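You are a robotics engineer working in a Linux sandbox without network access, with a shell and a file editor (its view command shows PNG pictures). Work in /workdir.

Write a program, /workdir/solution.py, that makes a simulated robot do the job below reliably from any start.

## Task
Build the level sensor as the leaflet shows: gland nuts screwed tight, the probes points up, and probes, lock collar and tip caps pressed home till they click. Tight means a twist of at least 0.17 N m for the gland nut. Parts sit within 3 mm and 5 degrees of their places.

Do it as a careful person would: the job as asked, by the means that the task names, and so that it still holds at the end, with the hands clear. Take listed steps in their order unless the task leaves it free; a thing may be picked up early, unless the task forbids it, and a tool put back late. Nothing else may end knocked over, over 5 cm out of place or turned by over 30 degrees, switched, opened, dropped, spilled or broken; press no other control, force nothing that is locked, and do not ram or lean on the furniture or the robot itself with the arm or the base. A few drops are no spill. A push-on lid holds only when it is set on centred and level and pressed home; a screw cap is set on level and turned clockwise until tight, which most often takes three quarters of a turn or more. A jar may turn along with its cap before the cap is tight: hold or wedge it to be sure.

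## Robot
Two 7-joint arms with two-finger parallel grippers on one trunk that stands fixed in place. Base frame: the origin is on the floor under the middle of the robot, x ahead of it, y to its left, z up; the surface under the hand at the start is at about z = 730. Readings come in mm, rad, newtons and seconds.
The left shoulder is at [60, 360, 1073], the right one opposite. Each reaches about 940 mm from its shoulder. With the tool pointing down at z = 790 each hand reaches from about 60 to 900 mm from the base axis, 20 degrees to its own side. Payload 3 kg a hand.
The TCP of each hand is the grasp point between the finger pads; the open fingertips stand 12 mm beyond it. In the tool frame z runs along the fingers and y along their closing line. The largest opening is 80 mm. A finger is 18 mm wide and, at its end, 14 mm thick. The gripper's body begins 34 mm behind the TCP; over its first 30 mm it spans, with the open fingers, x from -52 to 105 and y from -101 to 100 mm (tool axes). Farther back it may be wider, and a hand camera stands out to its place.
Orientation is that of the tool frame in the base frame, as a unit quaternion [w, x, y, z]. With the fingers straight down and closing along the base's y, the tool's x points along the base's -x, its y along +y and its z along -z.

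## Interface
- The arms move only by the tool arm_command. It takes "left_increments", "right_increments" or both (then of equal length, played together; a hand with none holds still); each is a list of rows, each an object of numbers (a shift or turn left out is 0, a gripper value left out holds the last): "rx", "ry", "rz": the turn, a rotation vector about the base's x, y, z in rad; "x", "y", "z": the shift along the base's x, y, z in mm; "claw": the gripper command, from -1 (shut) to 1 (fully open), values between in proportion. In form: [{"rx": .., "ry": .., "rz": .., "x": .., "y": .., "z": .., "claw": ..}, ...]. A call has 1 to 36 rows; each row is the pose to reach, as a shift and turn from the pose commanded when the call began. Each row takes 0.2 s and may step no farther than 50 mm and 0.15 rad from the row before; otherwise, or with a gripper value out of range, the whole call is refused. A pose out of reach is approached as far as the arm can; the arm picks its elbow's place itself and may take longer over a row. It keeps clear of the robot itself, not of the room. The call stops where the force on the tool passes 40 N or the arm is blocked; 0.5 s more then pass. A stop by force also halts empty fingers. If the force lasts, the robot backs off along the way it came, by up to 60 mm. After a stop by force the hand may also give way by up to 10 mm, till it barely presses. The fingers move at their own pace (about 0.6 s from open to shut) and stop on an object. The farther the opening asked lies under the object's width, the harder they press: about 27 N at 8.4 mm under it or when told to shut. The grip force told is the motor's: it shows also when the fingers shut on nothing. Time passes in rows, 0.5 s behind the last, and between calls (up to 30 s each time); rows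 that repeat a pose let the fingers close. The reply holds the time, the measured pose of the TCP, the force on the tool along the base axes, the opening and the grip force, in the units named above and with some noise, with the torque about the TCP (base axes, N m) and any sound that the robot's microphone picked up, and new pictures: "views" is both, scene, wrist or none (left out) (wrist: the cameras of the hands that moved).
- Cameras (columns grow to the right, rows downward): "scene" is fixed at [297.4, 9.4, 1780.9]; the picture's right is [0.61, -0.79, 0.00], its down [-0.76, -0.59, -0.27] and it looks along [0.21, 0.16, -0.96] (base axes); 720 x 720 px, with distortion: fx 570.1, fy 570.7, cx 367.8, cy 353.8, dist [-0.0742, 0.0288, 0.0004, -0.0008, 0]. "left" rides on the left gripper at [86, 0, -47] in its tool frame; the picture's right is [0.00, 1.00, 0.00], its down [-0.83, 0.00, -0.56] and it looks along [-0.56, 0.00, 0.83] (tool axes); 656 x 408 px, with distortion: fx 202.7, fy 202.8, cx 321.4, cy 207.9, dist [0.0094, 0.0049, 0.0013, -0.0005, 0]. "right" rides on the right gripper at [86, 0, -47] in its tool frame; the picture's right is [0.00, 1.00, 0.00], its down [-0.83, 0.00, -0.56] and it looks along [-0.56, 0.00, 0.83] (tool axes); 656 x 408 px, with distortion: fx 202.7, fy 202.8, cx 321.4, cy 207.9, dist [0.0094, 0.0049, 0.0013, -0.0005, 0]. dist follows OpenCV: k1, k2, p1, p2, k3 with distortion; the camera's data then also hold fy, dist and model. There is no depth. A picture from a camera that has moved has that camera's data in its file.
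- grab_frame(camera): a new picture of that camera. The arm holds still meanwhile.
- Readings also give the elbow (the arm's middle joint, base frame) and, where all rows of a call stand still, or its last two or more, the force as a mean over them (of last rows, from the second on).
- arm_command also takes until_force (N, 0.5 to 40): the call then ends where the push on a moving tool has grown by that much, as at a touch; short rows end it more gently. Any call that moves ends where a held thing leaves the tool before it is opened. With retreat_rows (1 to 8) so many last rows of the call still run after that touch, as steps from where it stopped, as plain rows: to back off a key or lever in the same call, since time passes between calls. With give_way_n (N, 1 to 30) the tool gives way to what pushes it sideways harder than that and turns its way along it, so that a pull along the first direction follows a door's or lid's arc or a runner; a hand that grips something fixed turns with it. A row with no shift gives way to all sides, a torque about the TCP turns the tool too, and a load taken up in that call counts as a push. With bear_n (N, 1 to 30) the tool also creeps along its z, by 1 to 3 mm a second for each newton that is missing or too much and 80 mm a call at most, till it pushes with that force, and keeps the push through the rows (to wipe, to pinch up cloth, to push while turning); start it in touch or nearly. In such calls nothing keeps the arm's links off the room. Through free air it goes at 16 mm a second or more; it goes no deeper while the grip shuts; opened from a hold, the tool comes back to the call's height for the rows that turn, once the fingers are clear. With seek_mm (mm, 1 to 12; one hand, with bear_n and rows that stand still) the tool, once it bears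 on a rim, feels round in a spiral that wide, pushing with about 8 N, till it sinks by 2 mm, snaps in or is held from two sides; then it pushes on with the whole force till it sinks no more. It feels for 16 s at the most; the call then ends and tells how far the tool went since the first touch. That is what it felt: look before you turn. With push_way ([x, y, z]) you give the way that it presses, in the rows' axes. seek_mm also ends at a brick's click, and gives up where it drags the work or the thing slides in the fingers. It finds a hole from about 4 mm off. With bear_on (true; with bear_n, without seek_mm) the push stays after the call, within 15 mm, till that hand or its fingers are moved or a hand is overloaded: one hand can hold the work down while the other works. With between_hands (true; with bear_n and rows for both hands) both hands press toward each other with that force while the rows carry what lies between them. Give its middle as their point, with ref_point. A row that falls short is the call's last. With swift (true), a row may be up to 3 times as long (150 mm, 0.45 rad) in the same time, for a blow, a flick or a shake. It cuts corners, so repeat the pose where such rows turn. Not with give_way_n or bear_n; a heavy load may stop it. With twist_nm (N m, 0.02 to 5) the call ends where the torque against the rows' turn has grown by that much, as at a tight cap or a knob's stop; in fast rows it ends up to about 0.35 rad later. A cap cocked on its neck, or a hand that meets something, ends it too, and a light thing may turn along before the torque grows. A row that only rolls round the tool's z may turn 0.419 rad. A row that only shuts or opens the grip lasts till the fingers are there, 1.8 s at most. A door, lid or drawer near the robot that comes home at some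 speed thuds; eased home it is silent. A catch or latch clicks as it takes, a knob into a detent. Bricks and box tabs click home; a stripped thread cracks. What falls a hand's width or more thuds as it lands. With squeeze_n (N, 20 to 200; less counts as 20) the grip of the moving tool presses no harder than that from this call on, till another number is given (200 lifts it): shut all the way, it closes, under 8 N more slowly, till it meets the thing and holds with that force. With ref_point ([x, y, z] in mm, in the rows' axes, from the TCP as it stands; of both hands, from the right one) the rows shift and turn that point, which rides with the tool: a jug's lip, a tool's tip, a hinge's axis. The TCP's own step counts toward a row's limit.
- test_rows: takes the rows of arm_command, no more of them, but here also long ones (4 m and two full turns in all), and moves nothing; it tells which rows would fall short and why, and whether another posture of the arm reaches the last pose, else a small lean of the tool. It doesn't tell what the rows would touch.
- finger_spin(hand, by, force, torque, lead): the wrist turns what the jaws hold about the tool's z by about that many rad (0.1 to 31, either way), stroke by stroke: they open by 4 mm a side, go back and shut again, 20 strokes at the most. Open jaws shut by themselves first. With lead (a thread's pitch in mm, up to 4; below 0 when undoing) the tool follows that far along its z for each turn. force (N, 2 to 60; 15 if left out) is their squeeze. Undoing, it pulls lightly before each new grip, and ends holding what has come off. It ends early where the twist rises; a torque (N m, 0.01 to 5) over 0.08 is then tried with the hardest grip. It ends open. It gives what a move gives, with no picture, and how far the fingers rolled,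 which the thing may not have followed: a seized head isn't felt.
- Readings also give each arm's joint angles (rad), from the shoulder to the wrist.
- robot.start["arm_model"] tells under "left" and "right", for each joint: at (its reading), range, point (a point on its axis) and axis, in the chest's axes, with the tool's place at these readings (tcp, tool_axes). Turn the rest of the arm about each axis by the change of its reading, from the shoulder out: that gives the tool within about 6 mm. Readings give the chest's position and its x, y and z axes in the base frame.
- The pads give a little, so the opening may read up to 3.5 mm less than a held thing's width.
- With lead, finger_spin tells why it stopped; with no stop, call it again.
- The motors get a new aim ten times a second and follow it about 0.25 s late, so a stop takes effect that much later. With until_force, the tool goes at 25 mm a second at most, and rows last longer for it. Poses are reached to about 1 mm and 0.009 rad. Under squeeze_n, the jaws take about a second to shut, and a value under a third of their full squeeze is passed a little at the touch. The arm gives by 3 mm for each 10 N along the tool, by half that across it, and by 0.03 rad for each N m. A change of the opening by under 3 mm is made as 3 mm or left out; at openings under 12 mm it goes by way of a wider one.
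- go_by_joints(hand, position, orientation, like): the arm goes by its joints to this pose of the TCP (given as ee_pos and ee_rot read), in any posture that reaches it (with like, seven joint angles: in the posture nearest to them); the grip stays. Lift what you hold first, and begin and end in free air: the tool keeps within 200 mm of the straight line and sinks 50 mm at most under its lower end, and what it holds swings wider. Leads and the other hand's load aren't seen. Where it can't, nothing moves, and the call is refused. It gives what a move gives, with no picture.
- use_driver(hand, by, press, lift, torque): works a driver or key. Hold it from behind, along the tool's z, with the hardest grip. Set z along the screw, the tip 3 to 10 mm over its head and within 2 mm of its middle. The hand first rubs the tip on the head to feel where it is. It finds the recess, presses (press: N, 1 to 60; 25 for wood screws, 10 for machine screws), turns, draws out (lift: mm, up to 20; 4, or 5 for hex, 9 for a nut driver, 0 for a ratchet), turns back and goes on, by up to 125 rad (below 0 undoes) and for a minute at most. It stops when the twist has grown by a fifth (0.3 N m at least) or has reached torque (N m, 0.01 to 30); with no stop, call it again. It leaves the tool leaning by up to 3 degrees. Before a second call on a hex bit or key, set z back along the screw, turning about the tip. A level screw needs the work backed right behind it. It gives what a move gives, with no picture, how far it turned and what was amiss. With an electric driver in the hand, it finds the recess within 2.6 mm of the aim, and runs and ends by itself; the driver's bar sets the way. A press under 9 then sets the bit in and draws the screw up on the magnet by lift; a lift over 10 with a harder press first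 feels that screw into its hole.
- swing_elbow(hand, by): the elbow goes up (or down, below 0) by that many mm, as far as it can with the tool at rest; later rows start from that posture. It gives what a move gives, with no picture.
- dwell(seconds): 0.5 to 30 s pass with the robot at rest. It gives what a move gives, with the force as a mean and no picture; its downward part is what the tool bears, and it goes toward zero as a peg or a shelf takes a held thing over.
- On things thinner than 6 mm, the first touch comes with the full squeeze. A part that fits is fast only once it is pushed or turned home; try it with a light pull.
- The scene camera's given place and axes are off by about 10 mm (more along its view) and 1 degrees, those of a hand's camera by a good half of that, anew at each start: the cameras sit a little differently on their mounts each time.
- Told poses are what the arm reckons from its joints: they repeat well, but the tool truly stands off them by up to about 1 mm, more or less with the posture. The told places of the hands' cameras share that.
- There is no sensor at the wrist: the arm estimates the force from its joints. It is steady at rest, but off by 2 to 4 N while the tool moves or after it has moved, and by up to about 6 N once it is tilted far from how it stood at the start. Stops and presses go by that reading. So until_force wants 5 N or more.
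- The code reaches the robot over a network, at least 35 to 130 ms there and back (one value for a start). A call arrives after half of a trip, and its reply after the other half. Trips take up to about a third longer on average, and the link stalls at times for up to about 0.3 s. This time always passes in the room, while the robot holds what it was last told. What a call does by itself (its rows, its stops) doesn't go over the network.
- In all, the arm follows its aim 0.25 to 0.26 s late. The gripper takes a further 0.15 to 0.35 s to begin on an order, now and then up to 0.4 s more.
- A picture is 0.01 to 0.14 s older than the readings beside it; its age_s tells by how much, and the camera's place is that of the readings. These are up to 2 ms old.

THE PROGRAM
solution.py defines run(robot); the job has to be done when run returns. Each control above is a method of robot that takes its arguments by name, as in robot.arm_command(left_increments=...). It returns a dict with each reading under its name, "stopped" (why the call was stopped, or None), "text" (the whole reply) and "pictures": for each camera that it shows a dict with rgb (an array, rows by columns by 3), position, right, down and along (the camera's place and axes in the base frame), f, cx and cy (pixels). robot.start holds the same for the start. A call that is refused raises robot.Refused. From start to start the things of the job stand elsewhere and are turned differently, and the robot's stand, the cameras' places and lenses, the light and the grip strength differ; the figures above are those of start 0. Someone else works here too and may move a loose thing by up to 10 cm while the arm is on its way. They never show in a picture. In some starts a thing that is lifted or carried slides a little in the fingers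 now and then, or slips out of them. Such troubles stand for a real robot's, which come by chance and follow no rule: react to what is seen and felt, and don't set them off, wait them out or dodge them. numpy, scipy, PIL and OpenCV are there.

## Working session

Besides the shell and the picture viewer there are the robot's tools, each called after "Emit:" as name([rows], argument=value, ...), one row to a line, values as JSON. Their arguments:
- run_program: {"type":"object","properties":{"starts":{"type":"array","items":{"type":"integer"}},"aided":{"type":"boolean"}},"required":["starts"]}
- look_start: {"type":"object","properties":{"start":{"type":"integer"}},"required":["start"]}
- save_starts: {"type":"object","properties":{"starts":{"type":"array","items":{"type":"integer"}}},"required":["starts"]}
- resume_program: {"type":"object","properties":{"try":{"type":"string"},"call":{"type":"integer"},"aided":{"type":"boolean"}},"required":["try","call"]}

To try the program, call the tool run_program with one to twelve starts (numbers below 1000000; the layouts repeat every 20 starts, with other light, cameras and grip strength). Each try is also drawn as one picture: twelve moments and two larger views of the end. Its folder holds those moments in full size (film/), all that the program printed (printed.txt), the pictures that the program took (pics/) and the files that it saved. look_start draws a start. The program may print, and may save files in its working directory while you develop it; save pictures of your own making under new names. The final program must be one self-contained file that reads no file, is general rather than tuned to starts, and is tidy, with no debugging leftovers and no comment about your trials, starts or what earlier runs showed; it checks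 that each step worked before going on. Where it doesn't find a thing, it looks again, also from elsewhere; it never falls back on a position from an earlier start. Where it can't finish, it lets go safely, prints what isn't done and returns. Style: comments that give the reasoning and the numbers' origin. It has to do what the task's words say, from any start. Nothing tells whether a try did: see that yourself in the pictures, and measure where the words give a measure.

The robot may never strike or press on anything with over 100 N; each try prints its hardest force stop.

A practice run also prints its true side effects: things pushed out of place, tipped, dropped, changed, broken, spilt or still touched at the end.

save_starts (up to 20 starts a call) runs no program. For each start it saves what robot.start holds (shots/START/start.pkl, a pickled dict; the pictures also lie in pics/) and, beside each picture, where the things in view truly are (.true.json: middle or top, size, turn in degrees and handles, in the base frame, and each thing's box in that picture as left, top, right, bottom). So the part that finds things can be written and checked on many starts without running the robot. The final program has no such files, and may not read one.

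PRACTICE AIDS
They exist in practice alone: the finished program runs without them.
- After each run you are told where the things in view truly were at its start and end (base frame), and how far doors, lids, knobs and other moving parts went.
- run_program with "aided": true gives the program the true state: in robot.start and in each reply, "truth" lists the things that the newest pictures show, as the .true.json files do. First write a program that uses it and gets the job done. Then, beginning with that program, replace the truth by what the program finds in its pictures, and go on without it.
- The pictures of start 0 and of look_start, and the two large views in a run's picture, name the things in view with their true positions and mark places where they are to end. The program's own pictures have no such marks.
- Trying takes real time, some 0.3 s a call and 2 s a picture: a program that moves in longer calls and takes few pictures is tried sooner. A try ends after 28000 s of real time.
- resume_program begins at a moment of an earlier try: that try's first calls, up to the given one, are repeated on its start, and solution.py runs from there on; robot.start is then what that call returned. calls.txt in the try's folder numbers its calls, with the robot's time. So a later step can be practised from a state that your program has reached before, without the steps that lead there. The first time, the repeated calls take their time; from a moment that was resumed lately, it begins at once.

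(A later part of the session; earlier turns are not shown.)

```bash
cd /workdir; cat src/60_survey.py src/65_work.py src/68_holds.py
```

```text
# ---------------------------------------------------------------------------
# Taking stock: cameras, boards, leaflet and loose parts.
# ---------------------------------------------------------------------------

def balance_white(view):
    """Set the camera's gains by the green of the table."""
    chart = Chart((600, 200), 200, 8)
    pixels = view.project(np.dstack([chart.xy, np.full(chart.xy.shape[:2], TABLE)]))
    colours = np.stack([sample(view.raw[..., i], pixels) for i in range(3)], -1)[sample(view.clear_of(), pixels) > 0]
    green = colours[colours[:, 1] > colours[:, ::2].max(1)]
    if len(green) < 100:
        raise Mishap('the table is not in sight')
    view.lens.gain = TABLE_RGB / np.median(green, 0)
    view.balance()


def find_boards(views):
    """The board of the probes, on the left, and that of the sleeves."""
    chart, masks = Chart((600, 200), 750, 5), [view.clear_of() for view in views]
    layer = chart.of('wood', TABLE + BOARD_HEIGHT, views, masks) - chart.of('table', TABLE, views, masks)
    found = chart.peaks(lambda yaw: chart.patch(layer, yaw, 260, 250, 20), np.arange(-32, 33, 4), 250, 2)
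    if found[1][0] < 0.6:   # a board on the bare table would score 2
        raise Mishap('the two boards are not in sight')
    return [Part(shape, frame((*place, TABLE), yaw))
            for shape, (_, place, yaw) in zip((ROD_BOARD, SLEEVE_BOARD), sorted(found, key=lambda peak: -peak[1][1]))]


def find_leaflet(scene, views):
    """At each height the sheet is a white line, further back the higher it is; under and over it there is none."""
    chart, masks = Chart((750, 250), 450, 8), [view.clear_of() for view in views]
    layers = {z: chart.of('white', TABLE + z, views, masks, unseen=0.4) for z in (-15, 15, 70, 130, 190, 248, 280)}

    def score(yaw):
        total = 0
        for z, layer in layers.items():
            back = z * np.tan(np.radians(LEAFLET_LEAN))
            line = chart.cover(layer, yaw, 8, 420, back)
            beyond_ends = 8 * chart.cover(layer, yaw, 8, 480, back) - 7 * line
            total = total + (line - beyond_ends if 0 < z < LEAFLET.height else -line)
        return total

    _, place, yaw = chart.peaks(score, np.arange(-45, 46, 3), 100)[0]
    fit = scene.fit(Part(LEAFLET, frame((*place, TABLE), yaw)), views, (15, 15, 0, 0, 0, 4), masks,
                    reaches=(10, 6, 4, 3, 3))
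    if fit.score < 0.25:
        raise Mishap('the leaflet is not in sight')
    return fit.part


def calibrate(plank, views):
    """Find the camera's true mount and the board's true place at once: only the right mount puts the
    board in the same place from all sides, and the pads where they are. Returns the board's pose."""
    def placed(x):
        return plank.pose @ frame(x[6:9], x[9])

    def outlines(x, view):
        pads = [block((-9, 9), side * (view.gap / 2 + np.array([0.1, 9.2])), (-5.5, 9.3)) for side in (-1, 1)]
        return ([(view.project(carry(placed(x), plank.shape.solids[0][0]), x[:6]), 'wood')]
                + [(view.project(carry(view.tool, pad), x[:6]), 'black') for pad in pads])

    x, on_edges = adjust(outlines, (6, 6, 9, 0.8, 0.8, 0.8, 12, 12, 1, 3), views,
                         [view.clear_of(fingers=False) for view in views], reaches=(24, 14, 8, 4, 2, 2))
    if on_edges < 0.55:
        raise Mishap(f'the outline of the {plank.shape.name} does not fit')
    views[0].lens.mount = x[:6]
    return plank.pose @ frame((x[6], x[7], 0), x[9])


def with_gland_ahead(head, views):
    """The head's body is the same both ways round; the black cable gland tells its ends apart."""
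    ways = [head.pose, head.pose @ frame(yaw=180)]
    blackness = []
    for pose in ways:
        body, gland = Part(HEAD, pose).solids[:2]
        seen = [np.zeros(0)]
        for view in views:
            zone = np.zeros(view.light.shape, np.uint8)
            view.paint(zone, gland, 1)
            seen.append(view.look('black')[zone * view.clear_of([body]) > 0])
        seen = np.concatenate(seen)
        blackness.append(seen.mean() if len(seen) > 40 else 0.2)
    if abs(blackness[0] - blackness[1]) < 0.13:
        raise Mishap('the cable gland is not in sight')
    return ways[np.argmax(blackness)]


class Tabletop:
    """Where the bare table is, for finding room to put things."""

    def __init__(self, scene, views, head):
        self.scene, self.chart = scene, Chart((600, 250), 800, 5)
        self.cells = np.dstack([self.chart.xy, np.zeros(self.chart.xy.shape[:2])])
        solids = scene.solids()
        green = self.chart.of('table', TABLE, views, [view.clear_of(solids) for view in views]) > 0.5
        inner = self.chart.xy[cv2.erode(np.uint8(green), np.ones((5, 5))) > 0]   # 10 mm in, and free of specks
        self.corners = np.percentile(inner, (0.3, 99.7), 0) + ((-10,), (10,))
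        under_things = Relief([solid for part in scene.parts if part.shape.small or part is head
                               for solid in part.solids], 25).at(self.cells) > TABLE
        self.bare = cv2.morphologyEx(np.uint8(green | under_things), cv2.MORPH_CLOSE, np.ones((3, 3))) > 0

    def room(self, without):
        """For each cell, how far it is to the end of the bare table, and to anything that stands up."""
        top = self.scene.relief(3, without).at(self.cells)
        return [self.chart.step * cv2.distanceTransform(np.uint8(free), cv2.DIST_L2, 5)
                for free in (self.bare & (top <= TABLE), top <= TABLE + BOARD_HEIGHT)]

    def distance(self, place):
        return np.linalg.norm(self.chart.xy - place[:2], axis=2)

    def least_along(self, layer, yaw, length):
        """The least value of the layer along a line through each cell."""
        half = length / 2 / self.chart.step
        line = np.zeros((2 * int(half) + 3,) * 2, np.uint8)
        ends = [tuple(int(round(int(half) + 1 + side * half * value)) for value in heading(yaw)[1::-1])
                for side in (-1, 1)]
        return cv2.erode(layer, cv2.line(line, *ends, 1))


class Crew:
    """Both hands with their cameras. It finds things, and keeps the scene up to date."""

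    def __init__(self, robot):
        self.link, self.scene = Link(robot), Scene()
        self.hands = self.left, self.right = [Hand(self.link, self.scene, side) for side in ('left', 'right')]
        self.hand = self.left   # only one hand is over the table at a time
        self.tabletop = None
        self.overlooks = 0

    def turn_to(self, hand):
        self.hand = hand
        (self.right if hand is self.left else self.left).park()
        return hand

    def hand_for(self, place):
        """The nearer hand; the right one takes a wider share, as the boards stand left of the middle."""
        return self.right if apart(place, self.right.shoulder) < apart(place, self.left.shoulder) + 90 else self.left

    @property
    def elsewhere(self):
        """A shift that makes each new search look from other places."""
        return 50 * heading(100 * self.overlooks) * (self.overlooks > 1)

    def overlook(self):
        """A picture from each hand, high over its half of the table."""
        self.overlooks, views = self.overlooks + 1, []
        for hand, y in sorted(zip(self.hands, (420, -130)), key=lambda pair: pair[0] is not self.hand):
            hand.travel([Choice(0, Stance(self.elsewhere + (400, y, 1110), 0), gap=Hand.WIDE)])
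            views.append(hand.look())
        return views

    def survey(self):
        """Calibrate the cameras and take stock. Returns the sensor head."""
        scene = self.scene
        scene.boards, scene.parts, scene.astray = [], [], []
        overviews = self.overlook()
        for view in overviews:
            balance_white(view)
        scene.boards = find_boards(overviews)
        scene.parts = [find_leaflet(scene, overviews)]

        views = overviews[:]
        for hand, plank in zip((self.right, self.left), scene.boards[::-1]):
            scene.parts += scene.slots(plank)
            close = self.turn_to(hand).look_round(plank.middle, 4, 160 + 15 * self.overlooks, scene.parts + [plank])
            scene.move_board(plank, calibrate(plank, close))
            hand.margin = 12.
            views += close
            for shape, count in ((NUT, 3), (COLLAR, 1), (CAP, 3)) if plank.shape is SLEEVE_BOARD else ():
                found = scene.discover(shape, plank.middle, 240, close, count)
                scene.parts += found
                scene.astray += [Part(shape, plank.pose) for _ in range(count - len(found))]
        scene.parts[0] = find_leaflet(scene, overviews)
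        for head in scene.discover(HEAD, (scene.boards[0].middle + scene.boards[1].middle) / 2, 400, views, 1):
            scene.parts.append(head)
            self.tabletop = Tabletop(scene, views, head)
            scene.table = self.tabletop.corners
            return head
        raise Mishap('the sensor head is not in sight')

    def check_boards(self):
        """The boards are loose, too."""
        views = self.overlook()
        for plank, rough in zip(self.scene.boards, find_boards(views)):
            fit = self.scene.fit(rough, views, (8, 8, 0, 0, 0, 3), [view.clear_of() for view in views],
                                 reaches=(8, 4, 2, 2))
            if fit.score > SEEN and np.abs(fit.part.solids[0] - plank.solids[0]).max() > 5:
                self.scene.move_board(plank, fit.part.pose)

    def search(self, part, everywhere):
        """Look for a part that has gone astray round the place where it was last, and then, if
        asked, all over the table. Tells whether it was found."""
        scene, shape, last = self.scene, part.shape, part.pose
        self.check_boards()
        (front, right), (_, left) = scene.table
        grid = itertools.product((front + 120, front + 360), spread(right + 130, left - 130, 250))
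        further = sorted(grid, key=lambda place: apart(place, part.middle)) if everywhere else []
        for place in [part.middle[:2], *further]:
            place = np.array([*place, TABLE + 10]) + self.elsewhere * everywhere
            try:
                views = self.turn_to(self.hand_for(place)).look_round(place, 4, 140 + shape.size / 2, best_slant=18)
            except NoWay:
                continue
            for found in scene.discover(shape, place, 160 + shape.size / 2, views, 2):
                scene.regain(part, found.pose)
                if self.examine(part):
                    return True
                part.pose = last
        part.sought = True
        return False

    def examine(self, part):
        """Measure from close by how a part lies. Tells whether it is there; if not, it counts as astray."""
        shape, scene, hand = part.shape, self.scene, self.turn_to(self.hand_for(part.middle))
        top = part.middle + UP * part.stands_tall * (shape.height / 2 - 40)
        extent = np.ptp(part.solids[0][:, :2], axis=0).max()
        views = hand.look_round(top, 3 if shape.round else 2, 25 + 30 * part.stands_tall + extent / 3, [part])
        guesses = [part] + sum(scene.spots(shape, part.middle, 30, views, 1, [part]) if shape.small else [], [])
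        fit = scene.best(guesses, views, [part])
        if fit.score < SEEN or apart(fit.part.middle, part.middle) > 35:
            scene.lose(part)
            return False
        part.pose = fit.part.pose
        if shape is PROBE and not part.stands_tall:
            self.find_point(part)
        return True

    def find_point(self, probe):
        """Which end of a fallen probe is the pointed one shows only from close by."""
        ends = [probe.pose @ frame(UP * z) for z in (0, PROBE.height)]
        views = [view for end in ends for view in self.hand.look_round(end[:3, 3], 2, 22, [probe])]
        masks = self.scene.masks(probe, views, [probe])
        for view, mask in zip(views, masks):
            view.paint(mask, carry(probe.pose, rod(10, (22, PROBE.height - 22))), 0)
        fits = [self.scene.fit(way, views, (0.5, 0.5, 3, 0.3, 0.3, 0), masks, way.pose @ frame(UP * 100), (6, 4, 2, 2))
                for way in (probe, probe.end_for_end())]
        probe.pose = max(fits, key=lambda fit: fit.score).part.pose


# ---------------------------------------------------------------------------
# The work: the head and all that is threaded onto it.
# ---------------------------------------------------------------------------

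class Work:
    def __init__(self, link, scene, head):
        self.link, self.scene, self.head = link, scene, head
        self.built = {}      # seat: part, whether it is home or not
        self.fast = set()    # the seats where the twist has risen or a click has been heard
        self.done = set()
        self.doubted = []    # the click fits to press again, because one of them was heard to come loose
        self.snaps = self.pops = 0   # as many as have been accounted for

    @property
    def parts(self):
        return [self.head, *self.built.values()]

    @property
    def clicked(self):
        return [seat for seat in SEATS if seat.fastening == 'click' and seat in self.fast]

    @property
    def loose(self):
        return self.link.snaps - self.link.pops < len(self.clicked)

    def next_seat(self):
        if not self.loose:
            self.doubted = []
        elif self.link.pops > self.pops:   # the newest is the likeliest; a cap passes the push on to its probe
            capped = [seat.stud for seat in self.clicked if seat.shape is CAP]
            self.doubted = [seat for seat in self.clicked[::-1] if not (seat.shape is PROBE and seat.stud in capped)]
        self.pops = self.link.pops
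        return next(iter(self.doubted + [seat for seat in SEATS if seat not in self.done]), None)

    def move(self, pose):
        change = pose @ inverse(self.head.pose)
        slight = apart(pose[:3, 3], self.head.foot) < 1.5 and abs(bearing(change[:, 0])) < 1
        for part in self.built.values():
            if not (slight and part.shape is PROBE):   # their points are measured better by themselves
                part.pose = change @ part.pose
        self.head.pose = pose

    def track(self, views):
        """Measure the head and the probes' points anew; tells whether the head is about where it was."""
        fit = self.scene.fit(self.head, views, (3, 3, 0, 0, 0, 2))
        if fit.score < SEEN:
            return False
        self.move(fit.part.pose)
        for part in self.built.values():
            if part.shape is PROBE and len(views) > 1:
                fit = self.scene.fit(part, views, (0.3, 0.3, 0.5, 0.3, 0.3, 0), pivot=frame(part.foot),
                                     reaches=(3, 2, 2))
                part.pose = fit.part.pose if fit.score > 0.25 else part.pose
        return True

    def find_again(self, hand):
        """Look for the head after someone has moved it, from so high up that no probe can be met."""
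        scene, middle = self.scene, self.head.middle
        views = hand.look_round(middle, 4, 260, self.parts, best_slant=25)
        spots = scene.spots(HEAD, middle, 160, views, 2, self.parts)
        fits = [scene.best(guesses, views, self.parts) for guesses in spots]
        found, score = max(fits, key=lambda fit: fit.score, default=(None, 0))
        if score > 0.25:   # the plate hides much of it
            yaw = bearing(self.head.pose[:, 0])
            self.move(frame((*found.foot[:2], TABLE), yaw + wrap(bearing(found.pose[:, 0]) - yaw, 180)))
        raise Mishap('the sensor head was not where it had been')

    def mouth(self, seat):
        """The pose of a part as its foot meets the work."""
        pose = self.head.pose @ frame((seat.stud * PITCH, 0, seat.mouth))
        if seat.foot < 70:
            return pose
        points = {other.stud: carry(part.pose, (0, 0, PROBE.height))
                  for other, part in self.built.items() if other.shape is PROBE}
        middle = points[seat.stud] if seat.shape.round else np.mean(list(points.values()), 0)
        return frame((*middle[:2], pose[2, 3]), bearing(points[1] - points[-1]))

    def home(self, seat):
        return frame(UP * (seat.foot - seat.mouth)) @ self.mouth(seat)

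    def is_in(self, part, seat):
        """Whether a part has gone a good way into its seat."""
        return (apart(part.foot, self.mouth(seat)[:3, 3]) < 5 and tilt_of(part.pose) < 12
                and -4 < part.foot[2] - TABLE - seat.foot < 0.75 * (seat.mouth - seat.foot))

    def is_home(self, part, seat):
        fast = seat.fastening == 'lay' or seat in self.fast and seat not in self.doubted
        return fast and part.foot[2] - TABLE - seat.foot < 2.5 and tilt_of(part.pose) < 4

    def found_in(self, seat, views):
        """The part that the pictures show in a seat, home or not."""
        scene, mouth, expected = self.scene, self.mouth(seat), self.built.pop(seat, None)
        spare = [part for part in scene.astray + scene.parts if part.shape is seat.shape and part not in self.parts]
        part = expected or min(spare, key=lambda part: apart(part.foot, mouth[:3, 3]))
        if part is not expected and part in scene.parts and apart(part.foot, mouth[:3, 3]) > 20:
            return None
        guesses = [Part(seat.shape, frame(UP * (z - seat.mouth)) @ mouth)
                   for z in spread(seat.foot, (seat.foot + 3 * seat.mouth) / 4, 8)[:5]]
        masks = scene.masks(guesses[0], views, [part])
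        fits = [scene.fit(guess, views, (1, 1, 2, 1, 1, 1), masks, reaches=(4, 3, 2, 2)) for guess in guesses]
        fit = max(fits, key=lambda fit: fit.score + 0.08 * (fit is fits[0]))
        if fit.score > 0.7 * SEEN and self.is_in(fit.part, seat):
            scene.regain(part, fit.part.pose)
            self.built[seat] = part
            return part
        if expected in scene.parts:
            scene.lose(expected)
        return None


# ---------------------------------------------------------------------------
# Ways to hold a part.
# ---------------------------------------------------------------------------

# `width` is what the pads shut on, `span` what they have to get round, and `touch`
# a line of points, 1 mm apart, along which they meet the part.
Hold = namedtuple('Hold', 'cost stance width span touch')

PAD_MIDDLE = 4.   # beyond the TCP


def line(start, end):
    return np.linspace(start, end, int(np.linalg.norm(np.subtract(end, start))) + 1)


def pads_at(place, stance):
    return stance._replace(place=place - PAD_MIDDLE * stance.pose[:3, 2])


def holds_on_bar(part):
    shape, level = part.shape, frame(yaw=bearing(part.pose[:, 0]))
    height = min(shape.hold, shape.height)
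    touch = carry(part.pose, line((-shape.length / 2, 0, height), (shape.length / 2, 0, height)))
    slides = [0, -8, 8] + [share * shape.length for share in (-0.4, -0.32, -0.25, 0.25, 0.32, 0.4) if shape is not HEAD]
    for turn, lean, slide in itertools.product((0, 180), (0, -15, 15, -30, 30), slides):
        stance = Stance.of((part.pose if tilt_of(part.pose) > 4 else level) @ frame(yaw=turn, tilt=lean) @ FINGERS_DOWN)
        if abs(stance.roll) < 55:   # fingers that slant need more room to come straight down
            yield Hold(abs(slide) + abs(lean), pads_at(carry(part.pose, (slide, 0, shape.hold)), stance), shape.width,
                       shape.width + 24 * np.tan(np.radians(abs(stance.roll))), touch)


def holds_on_round(part):
    shape, yaw = part.shape, bearing(part.axis)
    touch = carry(part.pose, line((0, 0, 0), UP * shape.waist))
    leans = (0, -12, 12, -20, 24, -30, 36, 48, 62, 76)
    if not 8 < tilt_of(part.pose) < 172:
        ways = [(0, each, 0, 0) for each in range(0, 360, 10)]
    elif shape.small:   # the pads straighten one that they meet askew
        ways = [(1.5 * abs(slide) + abs(skew), yaw + turn + skew, slide, skew) for turn, slide, skew
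                in itertools.product((0, 180), (0, -3, 3, -6, 6), (0, -14, 14, -27, 27))]
    else:
        ways = [(0.1 * abs(slide), yaw + turn, slide, 0) for turn in (0, 180)
                for slide in spread(-shape.height / 2, shape.height / 2, 12)]
    for (cost, each, slide, skew), lean in itertools.product(ways, leans):
        stance = Stance(part.middle, each, lean)
        slide -= (shape.hold - shape.height / 2) * (part.axis @ stance.pose[:3, 2])
        yield Hold(cost + 0.4 * abs(lean), pads_at(part.middle + part.axis * slide, stance), shape.width,
                   shape.width + 0.8 * shape.height * np.sin(np.radians(abs(skew))), touch)

    if shape.small and abs(tilt_of(part.pose) - 90) < 15:   # by its ends, to get it away from what it lies against
        touch = line(part.middle - UP * shape.width / 3, part.middle + UP * shape.width / 3)
        for turn, lean, slide in itertools.product((90, 270), leans[:7], (0, -3, 3, -6, 6)):
            stance = pads_at(part.middle + heading(yaw + turn) * slide, Stance(part.middle, yaw + turn, lean))
            yield Hold(60 + abs(slide) + 0.4 * abs(lean), stance, shape.height, shape.height, touch)


def bite(stance, touch):
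    """How many mm of the line lie well inside the pads."""
    x, _, z = carry(inverse(stance.pose), touch).T
    return ramp(np.minimum(9 - abs(x), 9 - abs(z - 3)), 0, 2.5).sum()


def meets_palm(stance, part):
    x, _, z = carry(inverse(stance.pose) @ part.pose, part.shape.skin).T
    return ((-57 < x) & (x < 110) & (z < -30)).any()


def upright_lean(grip):
    return np.degrees(np.arctan2(grip[0, 2], -grip[2, 2]))


def carrying(grip, pose, yaw):
    """The stance that holds a part with this grip upright at the place of `pose`."""
    stance = Stance(np.zeros(3), yaw, upright_lean(grip))
    return stance.shifted(pose[:3, 3] - stance.pose[:3, :3] @ grip[:3, 3])


def least(choices):
    return min((choice.cost for choice in choices), default=np.inf)
```

```bash
cd /workdir; sed -n 1,250p src/70_job.py
```

```text
# ---------------------------------------------------------------------------
# The job.
# ---------------------------------------------------------------------------

STANDOFF = 22.   # over a grip, for the last look
HOVER = 2.5      # over the mouth of a hole, between tries
PATIENCE = 20    # goes at one step; turning a part over takes some of them

# A probe finds its hole from 1.2 mm off, the other parts from more. These rings leave no place farther than that.
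RINGS = [(0, 0)] + [radius * heading(yaw)[:2] for radius, count in ((1.7, 6), (3.3, 10))
                    for yaw in np.arange(count) * 360 / count]


class Job:
    def __init__(self, robot):
        self.crew = Crew(robot)
        self.link, self.scene = self.crew.link, self.crew.scene
        self.work = None
        self.rooms = []     # the clearances round the work, with a tight and a wide margin
        self.fresh = None   # pictures of the work, while nothing has touched it since
        self.goes = 0
        self.chance = np.random.default_rng(0)

    @property
    def hand(self):
        return self.crew.hand

    def persist(self, step, *arguments):
        """Have goes at a step till it tells that it is done."""
        self.goes = 0
        while self.goes < PATIENCE:
            try:
                if step(*arguments):
                    return True
                self.goes += 1
            except Mishap as mishap:
                print(f'Trying again: {mishap}.')
                self.goes += mishap.weight
        return False

    def take_stock(self):
        self.work = Work(self.link, self.scene, self.crew.survey())
        return True

    def tidy_up(self, shape):
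        """Put down what is not needed now, and look for what has just gone astray: it may lie in the way."""
        if self.hand.load and self.hand.load.shape is not shape:
            self.set_down()
        for part in self.scene.astray[:]:
            if not part.sought and not self.hand.load:
                self.fresh = None
                self.crew.search(part, everywhere=False)

    def spare(self, shape):
        """The part of this shape to take next: the nearest to the work of those that have given the least trouble."""
        return min((part for part in self.scene.parts if part.shape is shape and part not in self.work.built.values()),
                   key=lambda part: (len(part.failed), apart(part.middle, self.work.head.foot)), default=None)

    def locate(self, shape):
        """A spare part, freshly measured."""
        for part in self.scene.astray:
            if part.shape is shape:
                if self.crew.search(part, everywhere=True):
                    return part
                raise NotFound(f'a {shape.name} is nowhere to be seen')
        part = self.spare(shape)
        if not self.crew.examine(part):
            raise Mishap(f'the {shape.name} is not where it was')
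        return part

    def inspect(self):
        """Pictures of the work by the camera of the hand that is going to work on it."""
        if not self.fresh or self.fresh[0].lens is not self.hand.lens:
            work, self.fresh = self.work, None
            top = max(solid[:, 2].max() for part in work.parts for solid in part.solids)
            views = self.hand.look_round(np.array([*work.head.foot[:2], top - 15]), 2, 70, work.parts)
            if not work.track(views):
                work.find_again(self.hand)
            self.fresh = views
        return self.fresh

    # -- Picking up ----------------------------------------------------------

    def plan_grips(self, hand, part, seat=None, without=()):
        """The ways for this hand to take a part, costed along with the way into the seat that each leaves."""
        shape, choices, put_costs = part.shape, [], {}
        holds = [hold for hold in (holds_on_round if shape.round else holds_on_bar)(part)
                 if bite(hold.stance, hold.touch) > 2 and hand.strain(hold.stance) < np.inf]
        ways = [part, part.end_for_end()] if shape.reversible else [part]
        for penalty, slack, margin in ((0, 6, 4), (12, 4, 2), (30, 2.5, 1)) if holds else ():
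            room = Clearance(self.scene, margin, [part, *without])
            for hold in holds:
                gap = min(hold.span + 2 * slack, Hand.WIDE)
                lift = max(room.lift(hold.stance, [hold.width, gap]), 0)
                stance = hold.stance.raised(lift)
                held = bite(stance, hold.touch)
                if held < 2 or meets_palm(stance, part):
                    continue
                cost = hold.cost + penalty + 1.5 * lift + 4 * max(7 - held, 0) + hand.strain(stance)
                if seat:
                    grips = [inverse(stance.pose) @ way.pose for way in ways]
                    key = tuple(np.round([*grips[0][:3, 2] * 10, *grips[0][:3, 3] / 5]))
                    if key not in put_costs:
                        put_costs[key] = min(self.put_cost(hand, seat, grip) for grip in grips)
                    cost += put_costs[key]
                # A thin thing that lies flat is only caught with the fingertips right on the table.
                deeper = 2.5 * (min(shape.width, shape.height) <= 5 and lift > 0.5 and not part.stands_tall)
                choices.append(Choice(cost + self.chance.uniform(0, 1 + 6 * len(part.failed)),
                                      stance.raised(STANDOFF), stance.raised(-deeper), gap, hold.width))
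            if least(choices) < penalty + 12:
                break
        return choices

    def put_cost(self, hand, seat, grip):
        """What it takes to get a part from this grip into its seat, at worst by way of the table."""
        lean = upright_lean(grip)
        return min(least(self.plan_puts(hand, seat, grip, step=30)), 80 + abs(lean - np.clip(lean, -20, 50)))

    def fetch(self, part, seat=None):
        """Pick a part up with the hand that has the best way to it; if neither has one, make room."""
        nearer = self.crew.hand_for(part.middle)
        self.rooms = [Clearance(self.scene, margin, [part]) for margin in (1.5, 4)]
        plans, costs = {}, {}
        for hand in sorted(self.crew.hands, key=lambda hand: hand is not nearer):
            handicap = 30 * part.failed.count(hand) + 40 * (hand is not nearer)
            if handicap < min(costs.values(), default=np.inf):
                plans[hand] = self.plan_grips(hand, part, seat)
                costs[hand] = least(plans[hand]) + handicap
        hand = self.crew.turn_to(min(costs, key=costs.get))
        try:
            if not plans[hand] or len(part.failed) % 5 == 4 and not part.stands_tall:
                self.make_room(part, seat)
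            if seat:
                self.inspect()
            self.pick(part, plans[hand])
        except Mishap:
            part.failed.append(hand)
            raise
        if seat and part.shape.reversible and (self.put_cost(hand, seat, inverse(hand.tool) @ part.end_for_end().pose)
                                               < self.put_cost(hand, seat, hand.grip)):
            hand.regrip(part.end_for_end().pose)

    def pick(self, part, choices):
        hand = self.hand
        choice = hand.travel(choices)
        fit = self.scene.fit(part, [hand.look()], (1, 1, 0, 0, 0, 0), reaches=(4, 3, 2))
        if fit.score > 0.25:
            choice = choice._replace(stance=choice.stance.shifted(fit.part.foot - part.foot))
            part.pose = fit.part.pose
        elif not part.failed:   # if it is found there again, it is only the hand's shadow that hides it
            raise Mishap(f'the {part.shape.name} is no longer where it was')
        hand.settle(lambda: choice.stance.place - hand.stance.place)
        hand.lower(choice.stance.place[2] - choice.then.place[2], force=8)
        if hand.stance.place[2] > choice.stance.place[2] - STANDOFF + 3:
            hand.rise(STANDOFF)
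            raise Mishap(f'the fingers met something on their way down to the {part.shape.name}')
        hand.take(part, choice.width)

    def make_room(self, part, seat):
        """Take away the spare part that keeps the hand from this one. If there is none, push this one."""
        others = [other for other in self.scene.parts if other not in (part, *self.work.parts)
                  and other.shape not in (LEAFLET, PROBE) and apart(other.middle, part.middle) < 160]

        def cost_without(gone):
            return min(least(self.plan_grips(self.hand, part, seat, gone)), 1e3)

        if others and cost_without(others) < cost_without([]) - 20:
            other = min(others, key=lambda other: cost_without([other]) + apart(other.middle, part.middle) / 2
                        - other.shape.height / 4 + 1e3 * len(other.failed))
            if self.crew.examine(other):
                other.failed.append(self.hand)
                self.pick(other, self.plan_grips(self.hand, other))
        elif not part.stands_tall and part not in self.work.built.values():
            self.shove(part)
        raise Mishap(f'the {part.shape.name} was hard to get at')

    def plan_shoves(self, hand, part):
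        """The ways to push a part with the shut fingers; best near its top, so that one on its edge falls flat."""
        points, things = carry(part.pose, part.shape.skin), self.scene.relief(0.5, [part])
        lengthwise, pushes = bearing(part.axis if part.shape.round else part.pose[:, 0]), []
        for way, aside, depth in itertools.product(lengthwise + np.arange(0, 360, 30), (0, -7, 7), (6, 14, 26)):
            along, across, height = carry(inverse(frame(part.middle, way)), points).T
            met = (abs(across - aside) < 7) & (height > height.max() - depth + 2)
            steps = np.outer(spread(0, min(45 + np.ptp(along), 170), 8), heading(way))
            if met.any() and self.scene.on_table(part.middle + steps[-1] + 40 * heading(way)):
                tips = carry(frame(part.middle, way), (along[met].min() - 22, aside, height.max() - depth))
                blocked = np.mean([(things.at(points + step) > points[:, 2] + 3).mean() for step in steps])
                for turn, lean in itertools.product(range(0, 360, 90), (0, -20, 20, -35, 35)):
                    stance = Stance(tips - 12 * Stance(tips, way + turn, lean).pose[:3, 2], way + turn, lean)
                    cost = (depth + abs(aside) + 0.2 * abs(lean) + len(steps) + 500 * blocked + hand.strain(stance)
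                            + hand.strain(stance.shifted(steps[-1])) + self.chance.uniform(0, 15))
                    pushes.append((cost, stance, steps))

        room, choices = Clearance(self.scene, 2, [part]), []
        for cost, stance, steps in sorted(pushes, key=lambda push: push[0]):
            # The fingertips have to stay under the part's top.
            spare = points[:, 2].max() - 2.5 - carry(stance.pose, finger_points(0))[:, 2].min()
            if cost == np.inf or len(choices) > 20:
                break
            if all(room.lift(stance.shifted(step), [0]) < spare for step in steps):
                stance = stance.raised(max(0, *[room.lift(stance.shifted(step), [0]) for step in steps]))
                choices.append(Choice(cost, stance.raised(STANDOFF), stance.shifted(steps[-1]), gap=1))
        return choices

    def shove(self, part):
        plans = {hand: self.plan_shoves(hand, part) for hand in self.crew.hands}
        hand = self.crew.turn_to(min(plans, key=lambda hand: least(plans[hand]) + 30 * part.failed.count(hand)))
        choice, self.fresh = hand.travel(plans[hand]), None
        if not hand.lower(STANDOFF, force=8):
            way = choice.then.place - choice.stance.place + UP * STANDOFF
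            hand.send([dict(zip('xyz', way * share)) for share in spread(0, 1, 0.04)[1:]], until_force=10)
        hand.rise(part.shape.width + STANDOFF)
        self.scene.lose(part)

    def regard(self, view):
        """Measure how the load sits in the fingers. One picture tells its distance poorly, so the
        least telling story wins: it is as it was taken, it slid down, or it went any way."""
        hand, part, shape = self.hand, self.hand.load, self.hand.load.shape
        pivot, masks = frame(hand.stance.place, hand.stance.yaw), [view.clear_of()]
        flat = 0 if shape.round else 1
        turn = 0 if shape.small else 0.2 if shape is PROBE else 200 / shape.size   # a small part's lean hardly shows
        steady = self.scene.fit(part, [view], (0.7, 0.5, 0, flat, turn, flat), masks, pivot, (3, 2, 2))
        stories = [(steady.score - 0.05 * shape.small * apart(steady.part.foot, part.foot) ** 2, steady)]
        any_way = 0.08 if hand.offers > 1 or abs(hand.stance.lean) > 45 and not shape.round else 0.3
        for penalty, xs in ((0.06, [0]), (any_way, [-4, 4])) if shape is not PROBE else ():   # its slide is felt
            turns = 3 * turn * (len(xs) > 1 or not shape.round)
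            for x, z, angle in itertools.product(xs, (3, -2, -7), {-turns, 0, turns}):
                guess = Part(shape, pivot @ nudge(np.array([x, 0, z, 0, angle, 0])) @ inverse(pivot) @ part.pose)
                fit = self.scene.fit(guess, [view], (abs(x), 0.5, 4, flat, turns, flat), masks, pivot, (7, 4, 3, 2, 2))
                stories.append((fit.score - penalty, fit))
        hand.regrip(max(stories, key=lambda story: story[0])[1].part.pose)

    # -- Putting down --------------------------------------------------------

    def plan_puts(self, hand, seat, grip, step=15):
        """The stances from which a part in this grip can go into its seat."""
        shape, mouth, lean = seat.shape, self.work.mouth(seat), upright_lean(grip)
        lopsided = not shape.round and abs(grip[0, 3]) > 16   # the plate would droop
        if abs(grip[1, 2]) > 0.5 or lopsided or abs(lean) > (115 if shape.height > 20 else 38):
            return []
        yaws = bearing(mouth[:, 0]) + np.arange(0, 360, step if shape.round else 180)
        gaps = [shape.width, shape.width + 9]
        may_fall = 0 if seat.fastening != 'lay' else 30 if shape.round else 6
        choices = []
        for stance in (carrying(grip, mouth, yaw) for yaw in yaws):
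            home = stance.raised(seat.foot - seat.mouth)
            cost = hand.strain(stance.raised(25)) + hand.strain(home) + 0.1 * abs(lean) + 15 * (lean < -45)
            if cost < np.inf and self.rooms[0].lift(home, gaps) <= may_fall:
                cramped = self.rooms[1].lift(home, gaps) > may_fall
                across = abs(np.cos(np.radians(stance.yaw - bearing(mouth[:, 0]))))   # the row hides itself lengthwise
```

```bash
cd /workdir; sed -n 251,490p src/70_job.py; cat tmp/devtail.py
```

```text
                choices.append(Choice(cost + 12 * cramped + 6 * across, stance.raised(12), home))
        return choices

    def free_spots(self, part):
        """(cost, place, yaws of the hand) for putting a part aside."""
        hand, plank, tabletop = self.hand, self.scene.boards[0], self.crew.tabletop
        if part.shape is PLATE and part.contains(self.scene.slots(plank)[1].middle, 10):
            # The probes keep the hand from the plate's middle. On the gasket's empty ribs it is clear of them.
            return [(0, self.scene.slots(plank)[0].foot, [hand.stance.yaw])]
        edge, things = tabletop.room([part])
        size = part.shape.size / 2
        cost = (np.maximum(size + 140 - things, 0) + 3 * np.maximum(size + 60 - edge, 0) + 1e4 * (edge < 35)
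                + np.maximum(abs(tabletop.distance(hand.shoulder) - 530) - 150, 0)
                + 0.1 * tabletop.distance(part.middle))
        if hand in part.failed:   # let the other hand have a go
            cost += 0.5 * np.maximum(np.maximum(*[tabletop.distance(each.shoulder) for each in self.crew.hands]), 700)
        return [(1e4 - score, np.array([*place, TABLE]), range(0, 360, 30))
                for score, place, _ in tabletop.chart.peaks(lambda _: 1e4 - cost, [0], 60, 8)]

    def set_down(self):
        """Put the load on a free spot. A part that can only go in upright is put as upright as the hand
        can lean near the table; the others may also lie, and a probe has to."""
        hand, part, shape = self.hand, self.hand.load, self.hand.load.shape
        tilts = [-90, 90] if shape is PROBE else [0, -90, 90] if shape.round and shape.height > 20 else [0]
        aims = [wrap(upright_lean(hand.grip) + tilt) for tilt in tilts] if abs(hand.grip[1, 2]) < 0.5 else [0]
        leans = {(lean, abs(lean - aim) + 0.2 * abs(lean)) for aim in aims for lean in np.clip(aim, -20, (50, 70))}
        room, choices = Clearance(self.scene, 3, [part]), []
        for (cost, spot, yaws), (lean, lean_cost) in itertools.product(self.free_spots(part), leans):
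            for yaw in yaws:
                points = carry(Stance(np.zeros(3), yaw, lean).pose @ hand.grip, shape.solids[0][0])
                stance = Stance(spot - (*points.mean(0)[:2], points[:, 2].min()), yaw, lean)
                lift = max(room.lift(stance, [hand.gap + 9], hand.load_points), 0)
                facing = abs(wrap(yaw - bearing(spot - hand.shoulder) - 180 * (lean > 20)))   # wrist on the near side
                if lift < 8:
                    choices.append(Choice(cost + 3 * lean_cost + lift + hand.strain(stance) + 0.1 * facing,
                                          stance.raised(lift + STANDOFF), stance.raised(lift)))
        hand.travel(choices)
        hand.lower(STANDOFF + 8, force=6, pace=3)
        hand.release()

    def site_head(self):
        """Stand the head between the boards where both hands reach it at full height, with room
        for them all round. Tells whether it stands so."""
        head, tabletop = self.work.head, self.crew.tabletop
        self.tidy_up(HEAD)
        if not self.hand.load:
            self.locate(HEAD)
        edge, things = tabletop.room([head])
        x, y = np.moveaxis(tabletop.chart.xy, 2, 0)
        far = np.maximum(*[tabletop.distance(hand.shoulder) for hand in self.crew.hands])
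        between = (self.scene.boards[1].foot[1] < y) & (y < self.scene.boards[0].foot[1])

        def merit(yaw):
            to_edge, to_things = (tabletop.least_along(layer, yaw, 2 * PITCH) for layer in (edge, things))
            shortfalls = ((far - 680, 1), (170 - to_things, 0.5), (88 - to_things, 5), (62 - to_edge, 5),
                          (420 - x, 1), (self.scene.table[0, 0] + 115 - x, 5))
            return (1e4 * between - 0.1 * far - 0.3 * abs(yaw)
                    - sum(weight * np.maximum(short, 0) for short, weight in shortfalls))

        score, place, yaw = tabletop.chart.peaks(merit, [0, -20, -40], 50)[0]
        if not self.hand.load:
            now = merit(wrap(bearing(head.pose[:, 0]), 180))[tabletop.distance(head.foot) < 8].max()
            if now > score - 15 and tilt_of(head.pose) < 4:
                head.pose, self.fresh = frame((*head.foot[:2], TABLE), bearing(head.pose[:, 0])), None
                head.pose = with_gland_ahead(head, self.inspect())
                return True
            self.fetch(head)
        hand = self.hand
        stances = [carrying(hand.grip, frame((*place, TABLE)), yaw + turn) for turn in (0, 180)]
        hand.travel([Choice(hand.strain(stance) + 0.1 * abs(hand.wound(stance).yaw - hand.stance.yaw),
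                            stance.raised(12), stance) for stance in stances])
        hand.lower(22, force=7, pace=3)
        hand.release()
        return False

    # -- Building ------------------------------------------------------------

    def build_in(self, seat):
        """One go at getting a part into its seat; tells whether it is home."""
        work = self.work
        self.tidy_up(seat.shape)
        if not self.hand.load:
            spare = self.spare(seat.shape)
            self.crew.turn_to(self.crew.hand_for(spare.middle) if spare and not self.goes else self.hand)
            views, part = self.inspect(), work.built.get(seat)
            if self.goes and (seat not in work.clicked or seat in work.doubted):   # a click is proof enough
                part = work.found_in(seat, views)
            part = part or self.locate(seat.shape)
            if not work.is_in(part, seat):
                work.fast.discard(seat)
            elif work.is_home(work.built.setdefault(seat, part), seat):
                part.pose = part.pose if seat.shape is PROBE else work.home(seat)
                return True
            if seat.fastening != 'screw' or seat not in work.built:
                self.fetch(part, seat)

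        hand = self.hand
        if hand.load and not work.is_in(hand.load, seat):
            work.built.pop(seat, None)
            self.rooms = [Clearance(self.scene, margin, [hand.load]) for margin in (1.5, 4)]
            choices = self.plan_puts(hand, seat, hand.grip)
            if not choices or hand.offers > 1 + (seat.shape is PROBE):
                hand.load.failed += [hand] * (hand.offers > 0)
                self.set_down()
                return False
            self.offer(seat, choices)
        self.fresh = None
        {'lay': self.lay, 'screw': self.screw, 'click': self.click}[seat.fastening](seat)
        return False

    def offer(self, seat, choices):
        """Bring the load to its seat and feel for the way in."""
        hand, part, work = self.hand, self.hand.load, self.work
        hand.offers, self.fresh = hand.offers + 1, None
        if not part.shape.round:   # a bar hides the work from the camera, so look from beside it
            choices = [each._replace(stance=each.stance.shifted(side * 80 * each.stance.pose[:3, 1] + 15 * UP))
                       for each in choices for side in (-1, 1)]
        choice = hand.travel(choices)
        view = hand.look()
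        self.regard(view)
        if not work.track([view]) and abs(choice.then.lean) < 45 and hand.offers == 1:
            work.find_again(hand)

        mouth, yaw = work.mouth(seat), choice.then.yaw
        if not part.shape.round:
            yaw += wrap(bearing(mouth[:, 0]) - bearing(part.pose[:, 0]), 180)
        hover, depth = 10, min(0.25 * (seat.mouth - seat.foot), 8) + 1.5
        hand.move(carrying(hand.grip, mouth, yaw).raised(hover), pace=20)
        for offset in RINGS:
            aim = mouth[:3, 3] + frame(yaw=yaw)[:3, :2] @ offset
            hand.settle(lambda: aim + UP * hover - part.foot)
            hand.lower(hover + depth + 2, force=6, pace=2)
            if part.foot[2] < aim[2] - depth + 1.5:
                return
            if part.foot[2] > aim[2] + 1:   # nothing is there to touch: the part has slid down in the fingers
                hand.regrip(frame(UP * (aim[2] - part.foot[2])) @ part.pose)
            hover = HOVER
            hand.rise(aim[2] + hover + 1.5 - part.foot[2])
        self.withdraw(seat, 'did not go in')

    def withdraw(self, seat, reason):
        hand, part = self.hand, self.hand.load
        hand.rise(TABLE + seat.mouth + 15 - part.foot[2])
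        if part.shape is CAP:
            hand.regrip(part.end_for_end().pose)   # its ends look much alike: it may be the closed one
        raise Mishap(f'the {seat} {reason}')

    def let_go(self, seat, pose):
        part = self.work.built[seat] = self.hand.load
        self.hand.release()
        part.pose = pose

    def lay(self, seat):
        """Let the part down as far as the hand can follow; it slides the rest."""
        hand = self.hand
        depth = hand.load.foot[2] - TABLE - seat.foot
        room = Clearance(self.scene, 1.5, [hand.load])
        hindered = room.lift(hand.stance.raised(-depth), [hand.gap, hand.gap + 9])
        hand.lower(depth - max(hindered, -1), force=9, pace=2)
        self.let_go(seat, self.work.home(seat))

    def click(self, seat):
        hand, part, work, idle = self.hand, self.hand.load, self.work, self.hand.push
        home = TABLE + seat.foot
        if hand.lower(part.foot[2] - home - 9, force=8) and part.foot[2] > home + 16:
            self.withdraw(seat, 'stuck on its way')
        for force in (18, 23, 28):   # the fits take at 10 to 20 N
            if self.link.snaps == work.snaps:
                hand.lower(max(part.foot[2] - home, 0) + 8, force=max(force - hand.push + idle, 5), pace=1.5)
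        if self.link.snaps == work.snaps and seat not in work.fast:
            self.withdraw(seat, 'did not click')
        work.snaps, work.doubted = self.link.snaps, [other for other in work.doubted if other != seat]
        work.fast.add(seat)
        # The arm is a spring of 0.3 mm a newton along the tool and half that across it. Take off the
        # push, all but what its reading may be off: a pull of 7 N would draw the probe.
        hand.rise((hand.push - idle - 4) * 0.15 * (1 + abs(hand.tool[2, 2])))
        self.let_go(seat, work.home(seat))

    def screw(self, seat):
        hand, work = self.hand, self.work
        if hand.load:
            hand.lower(hand.load.foot[2] - TABLE - seat.foot - 4.5, force=5, pace=1.5)
            self.let_go(seat, hand.load.pose)
        nut = work.built[seat]
        place = np.array([*work.mouth(seat)[:2, 3], nut.foot[2] + NUT.hold + PAD_MIDDLE])
        if abs(hand.stance.lean) > 4 or np.linalg.norm(hand.stance.place - place) > 5:
            hand.travel([Choice(hand.strain(stance), stance, gap=NUT.width + 9)
                         for stance in (Stance(place, yaw) for yaw in range(0, 360, 30))])
        hand.move(Stance(place, hand.stance.yaw), pace=5)
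        hand.settle(lambda: place - hand.stance.place)
        for _ in range(3):
            # The thread's pitch is 1.5 mm. The torque asked leaves room over the 0.17 N m that count as tight.
            stopped = self.link.call('finger_spin', hand=hand.side, by=31, force=15, torque=0.25, lead=1.5)
            twist = re.search(r'about ([\d.]+) N m', str(stopped))
            if 'rose to the torque' in str(stopped) or twist and float(twist.group(1)) >= 0.2:
                work.fast.add(seat)
            if stopped or hand.stance.place[2] < TABLE + seat.foot + NUT.hold:
                break

    def build(self):
        if not (self.persist(self.take_stock) and self.persist(self.site_head)):
            return
        for _ in range(2 * len(SEATS)):   # some may have to be pressed again
            seat = self.work.next_seat()
            if not seat:
                return
            self.work.done.discard(seat)
            if not self.persist(self.build_in, seat):
                return
            self.work.done.add(seat)

    def clear_hands(self):
        for hand in sorted(self.crew.hands, key=lambda hand: hand is not self.hand):
            try:
                if hand.load:
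                    self.set_down()
                hand.park()
            except Mishap as mishap:
                print(f'Could not clear the {hand.side} hand: {mishap}.')

    def report(self):
        missing = [str(seat) for seat in SEATS if not (self.work and seat in self.work.done)]
        if self.work and self.work.loose:
            missing.append('a click fit that was heard to come loose')
        print('Not done: ' + '; '.join(missing) + '.' if missing else 'The level sensor is built.')


def run(robot):
    job = Job(robot)
    job.build()
    job.clear_hands()
    job.report()


# ======== DEV ========
import pickle as _pk, time as _tm, traceback as _tb, random as _rd
np.set_printoptions(suppress=True, precision=1, linewidth=200)
_LOG = open('log.txt', 'w'); _ST = dict(n=0, pic=0, job=None, truth=[], drop=None, drops={})
def _log(*a):
    j = _ST['job']
    print('%6.1f #%d' % (j.link.reading['time_s'] if j else 0, _ST['n']), *a, file=_LOG, flush=True)
def _P(p): return '%s %s t%.0f' % (p.shape.name, p.middle, tilt_of(p.pose))
def _T(p):
    key = p.shape.name.split()[-1]
    c = [t for t in _ST['truth'] if key in t['name']]
    if not c: return ''
    t = min(c, key=lambda t: np.linalg.norm(p.middle - t['centre']))
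    return 'err %s truetilt %s' % (p.middle - t['centre'], t['tilt'])
class _Robot:
    def __init__(s, r): s._r = r; s.start = r.start; s.Refused = r.Refused
    def __getattr__(s, name):
        def f(**k):
            _ST['n'] += 1
            j = _ST['job']; h = k.get('hand') or ('left' if 'left_increments' in k else 'right')
            if name == 'arm_command' and _ST['drop'] is not None and j.hand.load and 'until_force' not in k:
                rows = k[h + '_increments']
                if not any('claw' in r for r in rows):
                    if _ST['drop'] < len(rows):
                        i = _ST['drop']; rows = rows[:i] + [dict(r, claw=min((j.hand.gap + 8) / 40 - 1, 1)) for r in (rows + rows[-1:] * 3)[i:i + 3]]
                        getattr(s._r, name)(**{h + '_increments': rows[:36]}); _ST['n'] += 1; _ST['drop'] = None
                        r = dict(getattr(s._r, name)(**{h + '_increments': [{'claw': -1.}]}), stopped='INJECTED: the held thing left the tool')
                        _log('    INJECTED DROP', j.hand.load.shape.name, r[h + '_ee_pos']); return r
                    _ST['drop'] -= len(rows)
            r = getattr(s._r, name)(**k)
            if name == 'grab_frame': _ST['truth'] = r.get('truth') or []
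            elif name == 'test_rows':
                if 'fall short' in r['text']: _log('   test:', r['text'][:170])
            elif r['stopped'] or r.get('heard') or name in ('finger_spin', 'swing_elbow'):
                _log('   ', name, np.round(k.get('until_force', 0)), r[h + '_ee_pos'], r[h + '_ft_force'], r[h + '_finger_gap'], str(r['stopped']).replace('the force on the tool changed by as much as was asked', 'TOUCH#').split('#')[0][:150], r.get('heard', ''), r.get('fingers rolled', ''))
            return r
        return f
def _wrap(cls, name, after=None, before=None):
    old = getattr(cls, name)
    def new(self, *a, **k):
        if before: before(self, *a, **k)
        try: r = old(self, *a, **k)
        except Mishap as m:
            if not getattr(m, 'told', 0): m.told = 1; _log('MISHAP in', name, m)
            raise
        if after: after(self, r, *a, **k)
        return r
    setattr(cls, name, new)
def _look(self):
    r = self.link.robot.grab_frame(camera=self.side); p = r['pictures'][self.side]; _ST['pic'] += 1
    j = _ST['job']
    _pk.dump(dict(picture=dict(p, rgb=cv2.imencode('.png', p['rgb'])[1]), tool=self.tool, gap=self.gap, side=self.side, gain=self.lens.gain, mount=self.lens.mount, truth=r.get('truth'), table=j.scene.table,
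                  parts=[(q.shape.name, q.pose) for q in j.scene.boards + j.scene.parts], load=self.load and (self.load.shape.name, self.load.pose)), open('v%03d.pkl' % _ST['pic'], 'wb'))
    s = self.stance; _log('  look v%03d' % _ST['pic'], self.side, s.place, '%.0f %.0f' % (s.yaw, s.lean), 'q', np.array(self.link.reading[self.side + '_joint angles']))
    return View(p, self.lens, self.tool, self.gap)
Hand.look = _look
_wrap(Crew, 'survey', lambda s, r: _log('SURVEY', [h.lens.mount for h in s.hands], s.scene.table.ravel(), *['\n     ' + _P(p) for p in s.scene.parts if p.shape.small or p.shape in (HEAD, LEAFLET)], 'astray', len(s.scene.astray)))
_wrap(Job, 'build_in', lambda s, r, seat: r and _log('DONE', seat), lambda s, seat: _log('==', seat, 'go', s.goes, 'DOUBTED' * (seat in s.work.doubted)))
_wrap(Job, 'site_head', None, lambda s: _log('== site', s.goes))
_wrap(Scene, 'best', lambda s, r, *a, **k: _log('  best %.2f' % r.score, _P(r.part), _T(r.part)))
_wrap(Work, 'track', lambda s, r, v: _log('  track', r, s.head.foot, '%.1f' % bearing(s.head.pose[:, 0]), [carry(inverse(s.head.pose), carry(p.pose, (0, 0, 199))) for p in s.built.values() if p.shape is PROBE]))
_wrap(Work, 'found_in', lambda s, r, seat, v: _log('  found_in', r and (carry(inverse(s.head.pose), r.foot) - (seat.stud * PITCH, 0, seat.foot), 't%.1f' % tilt_of(r.pose), _T(r)), 'clicks', s.link.snaps, s.link.pops))
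def _after_take(s, r, p, w):
    _log('  take', _P(p), s.side, 'gap', s.gap, 'stance', s.stance.place, '%.0f %.0f %.0f' % s.stance[1:], 'grip', s.grip[:3, 3], 'up %.0f' % upright_lean(s.grip))
    key = p.shape.name.split()[-1]; n = _ST['drops'].get(key, 0)
    _ST['drop'] = None
    if p not in _ST['job'].work.built.values() and n < _MOST and _ST['rd'].random() < _DROP.get(key, _DROP.get('*', 0)):
        _ST['drop'] = _ST['rd'].randrange(1, 26); _ST['drops'][key] = n + 1
_wrap(Hand, 'take', _after_take)
def _before_regard(s, v): _ST['grip'] = s.hand.grip; _ST['fits'] = []
def _after_regard(s, r, v):
    f = _ST.pop('fits'); n = (len(f) - 1) // 3
    _log('  regard steady %.2f z %.2f free %.2f' % (f[0].score, max([x.score for x in f[1:1 + min(n, 9)]] + [0]), max([x.score for x in f[1 + min(n, 9):]] + [0])), 'dfoot', s.hand.grip[:3, 3] - _ST['grip'][:3, 3], 'dlean %.1f' % (upright_lean(s.hand.grip) - upright_lean(_ST['grip'])), _T(s.hand.load))
_wrap(Job, 'regard', _after_regard, _before_regard)
def _after_fit(s, r, part, views, *a, **k):
    if 'fits' in _ST: _ST['fits'].append(r)
    else:
        who = [f.name for f in _tb.extract_stack(limit=4)[:2]]
        if who[1] in ('pick', 'track', 'find_leaflet', 'find_point'): _log('    fit(%s) %.2f' % (who[1], r.score), part.shape.name, 'd', r.part.middle - part.middle, 'axis %.0f' % bearing(r.part.axis) if who[1] == 'find_point' else '')
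_wrap(Scene, 'fit', _after_fit)
for _c, _ns in ((Job, ('pick', 'offer', 'set_down', 'lay', 'click', 'screw', 'make_room', 'shove')), (Crew, ('search',)), (Work, ('find_again',))):
    for _n in _ns: _wrap(_c, _n, None, (lambda n: lambda s, *a, **k: _log(' ', n, *[_P(x) for x in a if isinstance(x, Part)], k or ''))(_n))
_wrap(Job, 'plan_grips', lambda s, r, hand, part, *a: _log('  plan', hand.side, part.shape.name, len(r), '%.0f' % least(r)))
_wrap(Hand, 'untangle', None, lambda s: _log('  UNTANGLE', s.side))
_wrap(Hand, 'follow', lambda s, r, *a, **k: r or _log('  FELL SHORT', s.stance.place, a[-1].place))
_wrap(Hand, 'release', lambda s, r: _log('  release', s.stance.place, '%.0f %.0f' % s.stance[1:3]))
_init = Job.__init__
def _new_init(s, r): _init(s, r); _ST['job'] = s
Job.__init__ = _new_init
_SH = [HEAD, GASKET, PLATE, SPACER, NUT, PROBE, COLLAR, CAP, LEAFLET, ROD_BOARD, SLEEVE_BOARD, *SLEEVES.values()]
_CL = [Part, Scene, Tabletop, Chart, Seat]
def _ids(j): return _SH + _CL + j.crew.hands
def _save(s, seat):
    if s.goes or seat in s.work.doubted: return
    ids = _ids(s)
    class PK(_pk.Pickler):
        def persistent_id(_, o):
            for i, x in enumerate(ids):
                if o is x: return i
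    w = {k: v for k, v in s.work.__dict__.items() if k not in ('link', 'scene')}
    PK(open('state%02d.pkl' % _ALL.index(seat), 'wb')).dump(dict(scene=s.scene.__dict__, work=w, top={k: v for k, v in s.crew.tabletop.__dict__.items() if k in ('bare', 'corners')}, sounds=(s.link.snaps, s.link.pops), side=s.hand.side,
        hands=[(h.lens.gain, h.lens.mount, h.easy_joints) for h in s.crew.hands], t=s.link.reading['time_s'], n=_ST['n']))
    _log('STATE', _ALL.index(seat))
_wrap(Job, 'build_in', None, _save)
_ALL = SEATS[:]
def _restore(robot, f):
    robot.start = dict(robot.start, pictures={h: robot.grab_frame(camera=h)['pictures'][h] for h in ('left', 'right')})
    def stock(s):
        ids = _ids(s)
        class UP_(_pk.Unpickler):
            def persistent_load(_, i): return ids[i]
        st = UP_(open(f, 'rb')).load()
        s.scene.__dict__.update(st['scene']); s.work = Work(s.link, s.scene, None); s.work.__dict__.update(st['work']); s.link.snaps, s.link.pops = st['sounds']
        s.crew.tabletop = t = Tabletop.__new__(Tabletop); t.__dict__.update(st['top']); t.scene, t.chart = s.scene, Chart((600, 250), 800, 5); t.cells = np.dstack([t.chart.xy, np.zeros(t.chart.xy.shape[:2])])
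        for h, (g, m, q) in zip(s.crew.hands, st['hands']): h.lens.gain, h.lens.mount, h.easy_joints, h.margin = g, m, q, 12.
        s.crew.hand = s.crew.hands[st['side'] == 'right']
        return True
    Job.take_stock, Job.site_head = stock, lambda s: True
_run = run
def run(robot):
    global SEATS
    _ST['rd'] = _rd.Random(int(abs(robot.start['pictures']['scene']['rgb'].astype(float).sum())) + _SEED)
    robot = _Robot(robot)
    if _STATE: _restore(robot, _STATE)
    SEATS = SEATS[:_LIMIT]
    try: _run(robot)
    except Exception:
        _log(_tb.format_exc()); raise
    _log('END')
```

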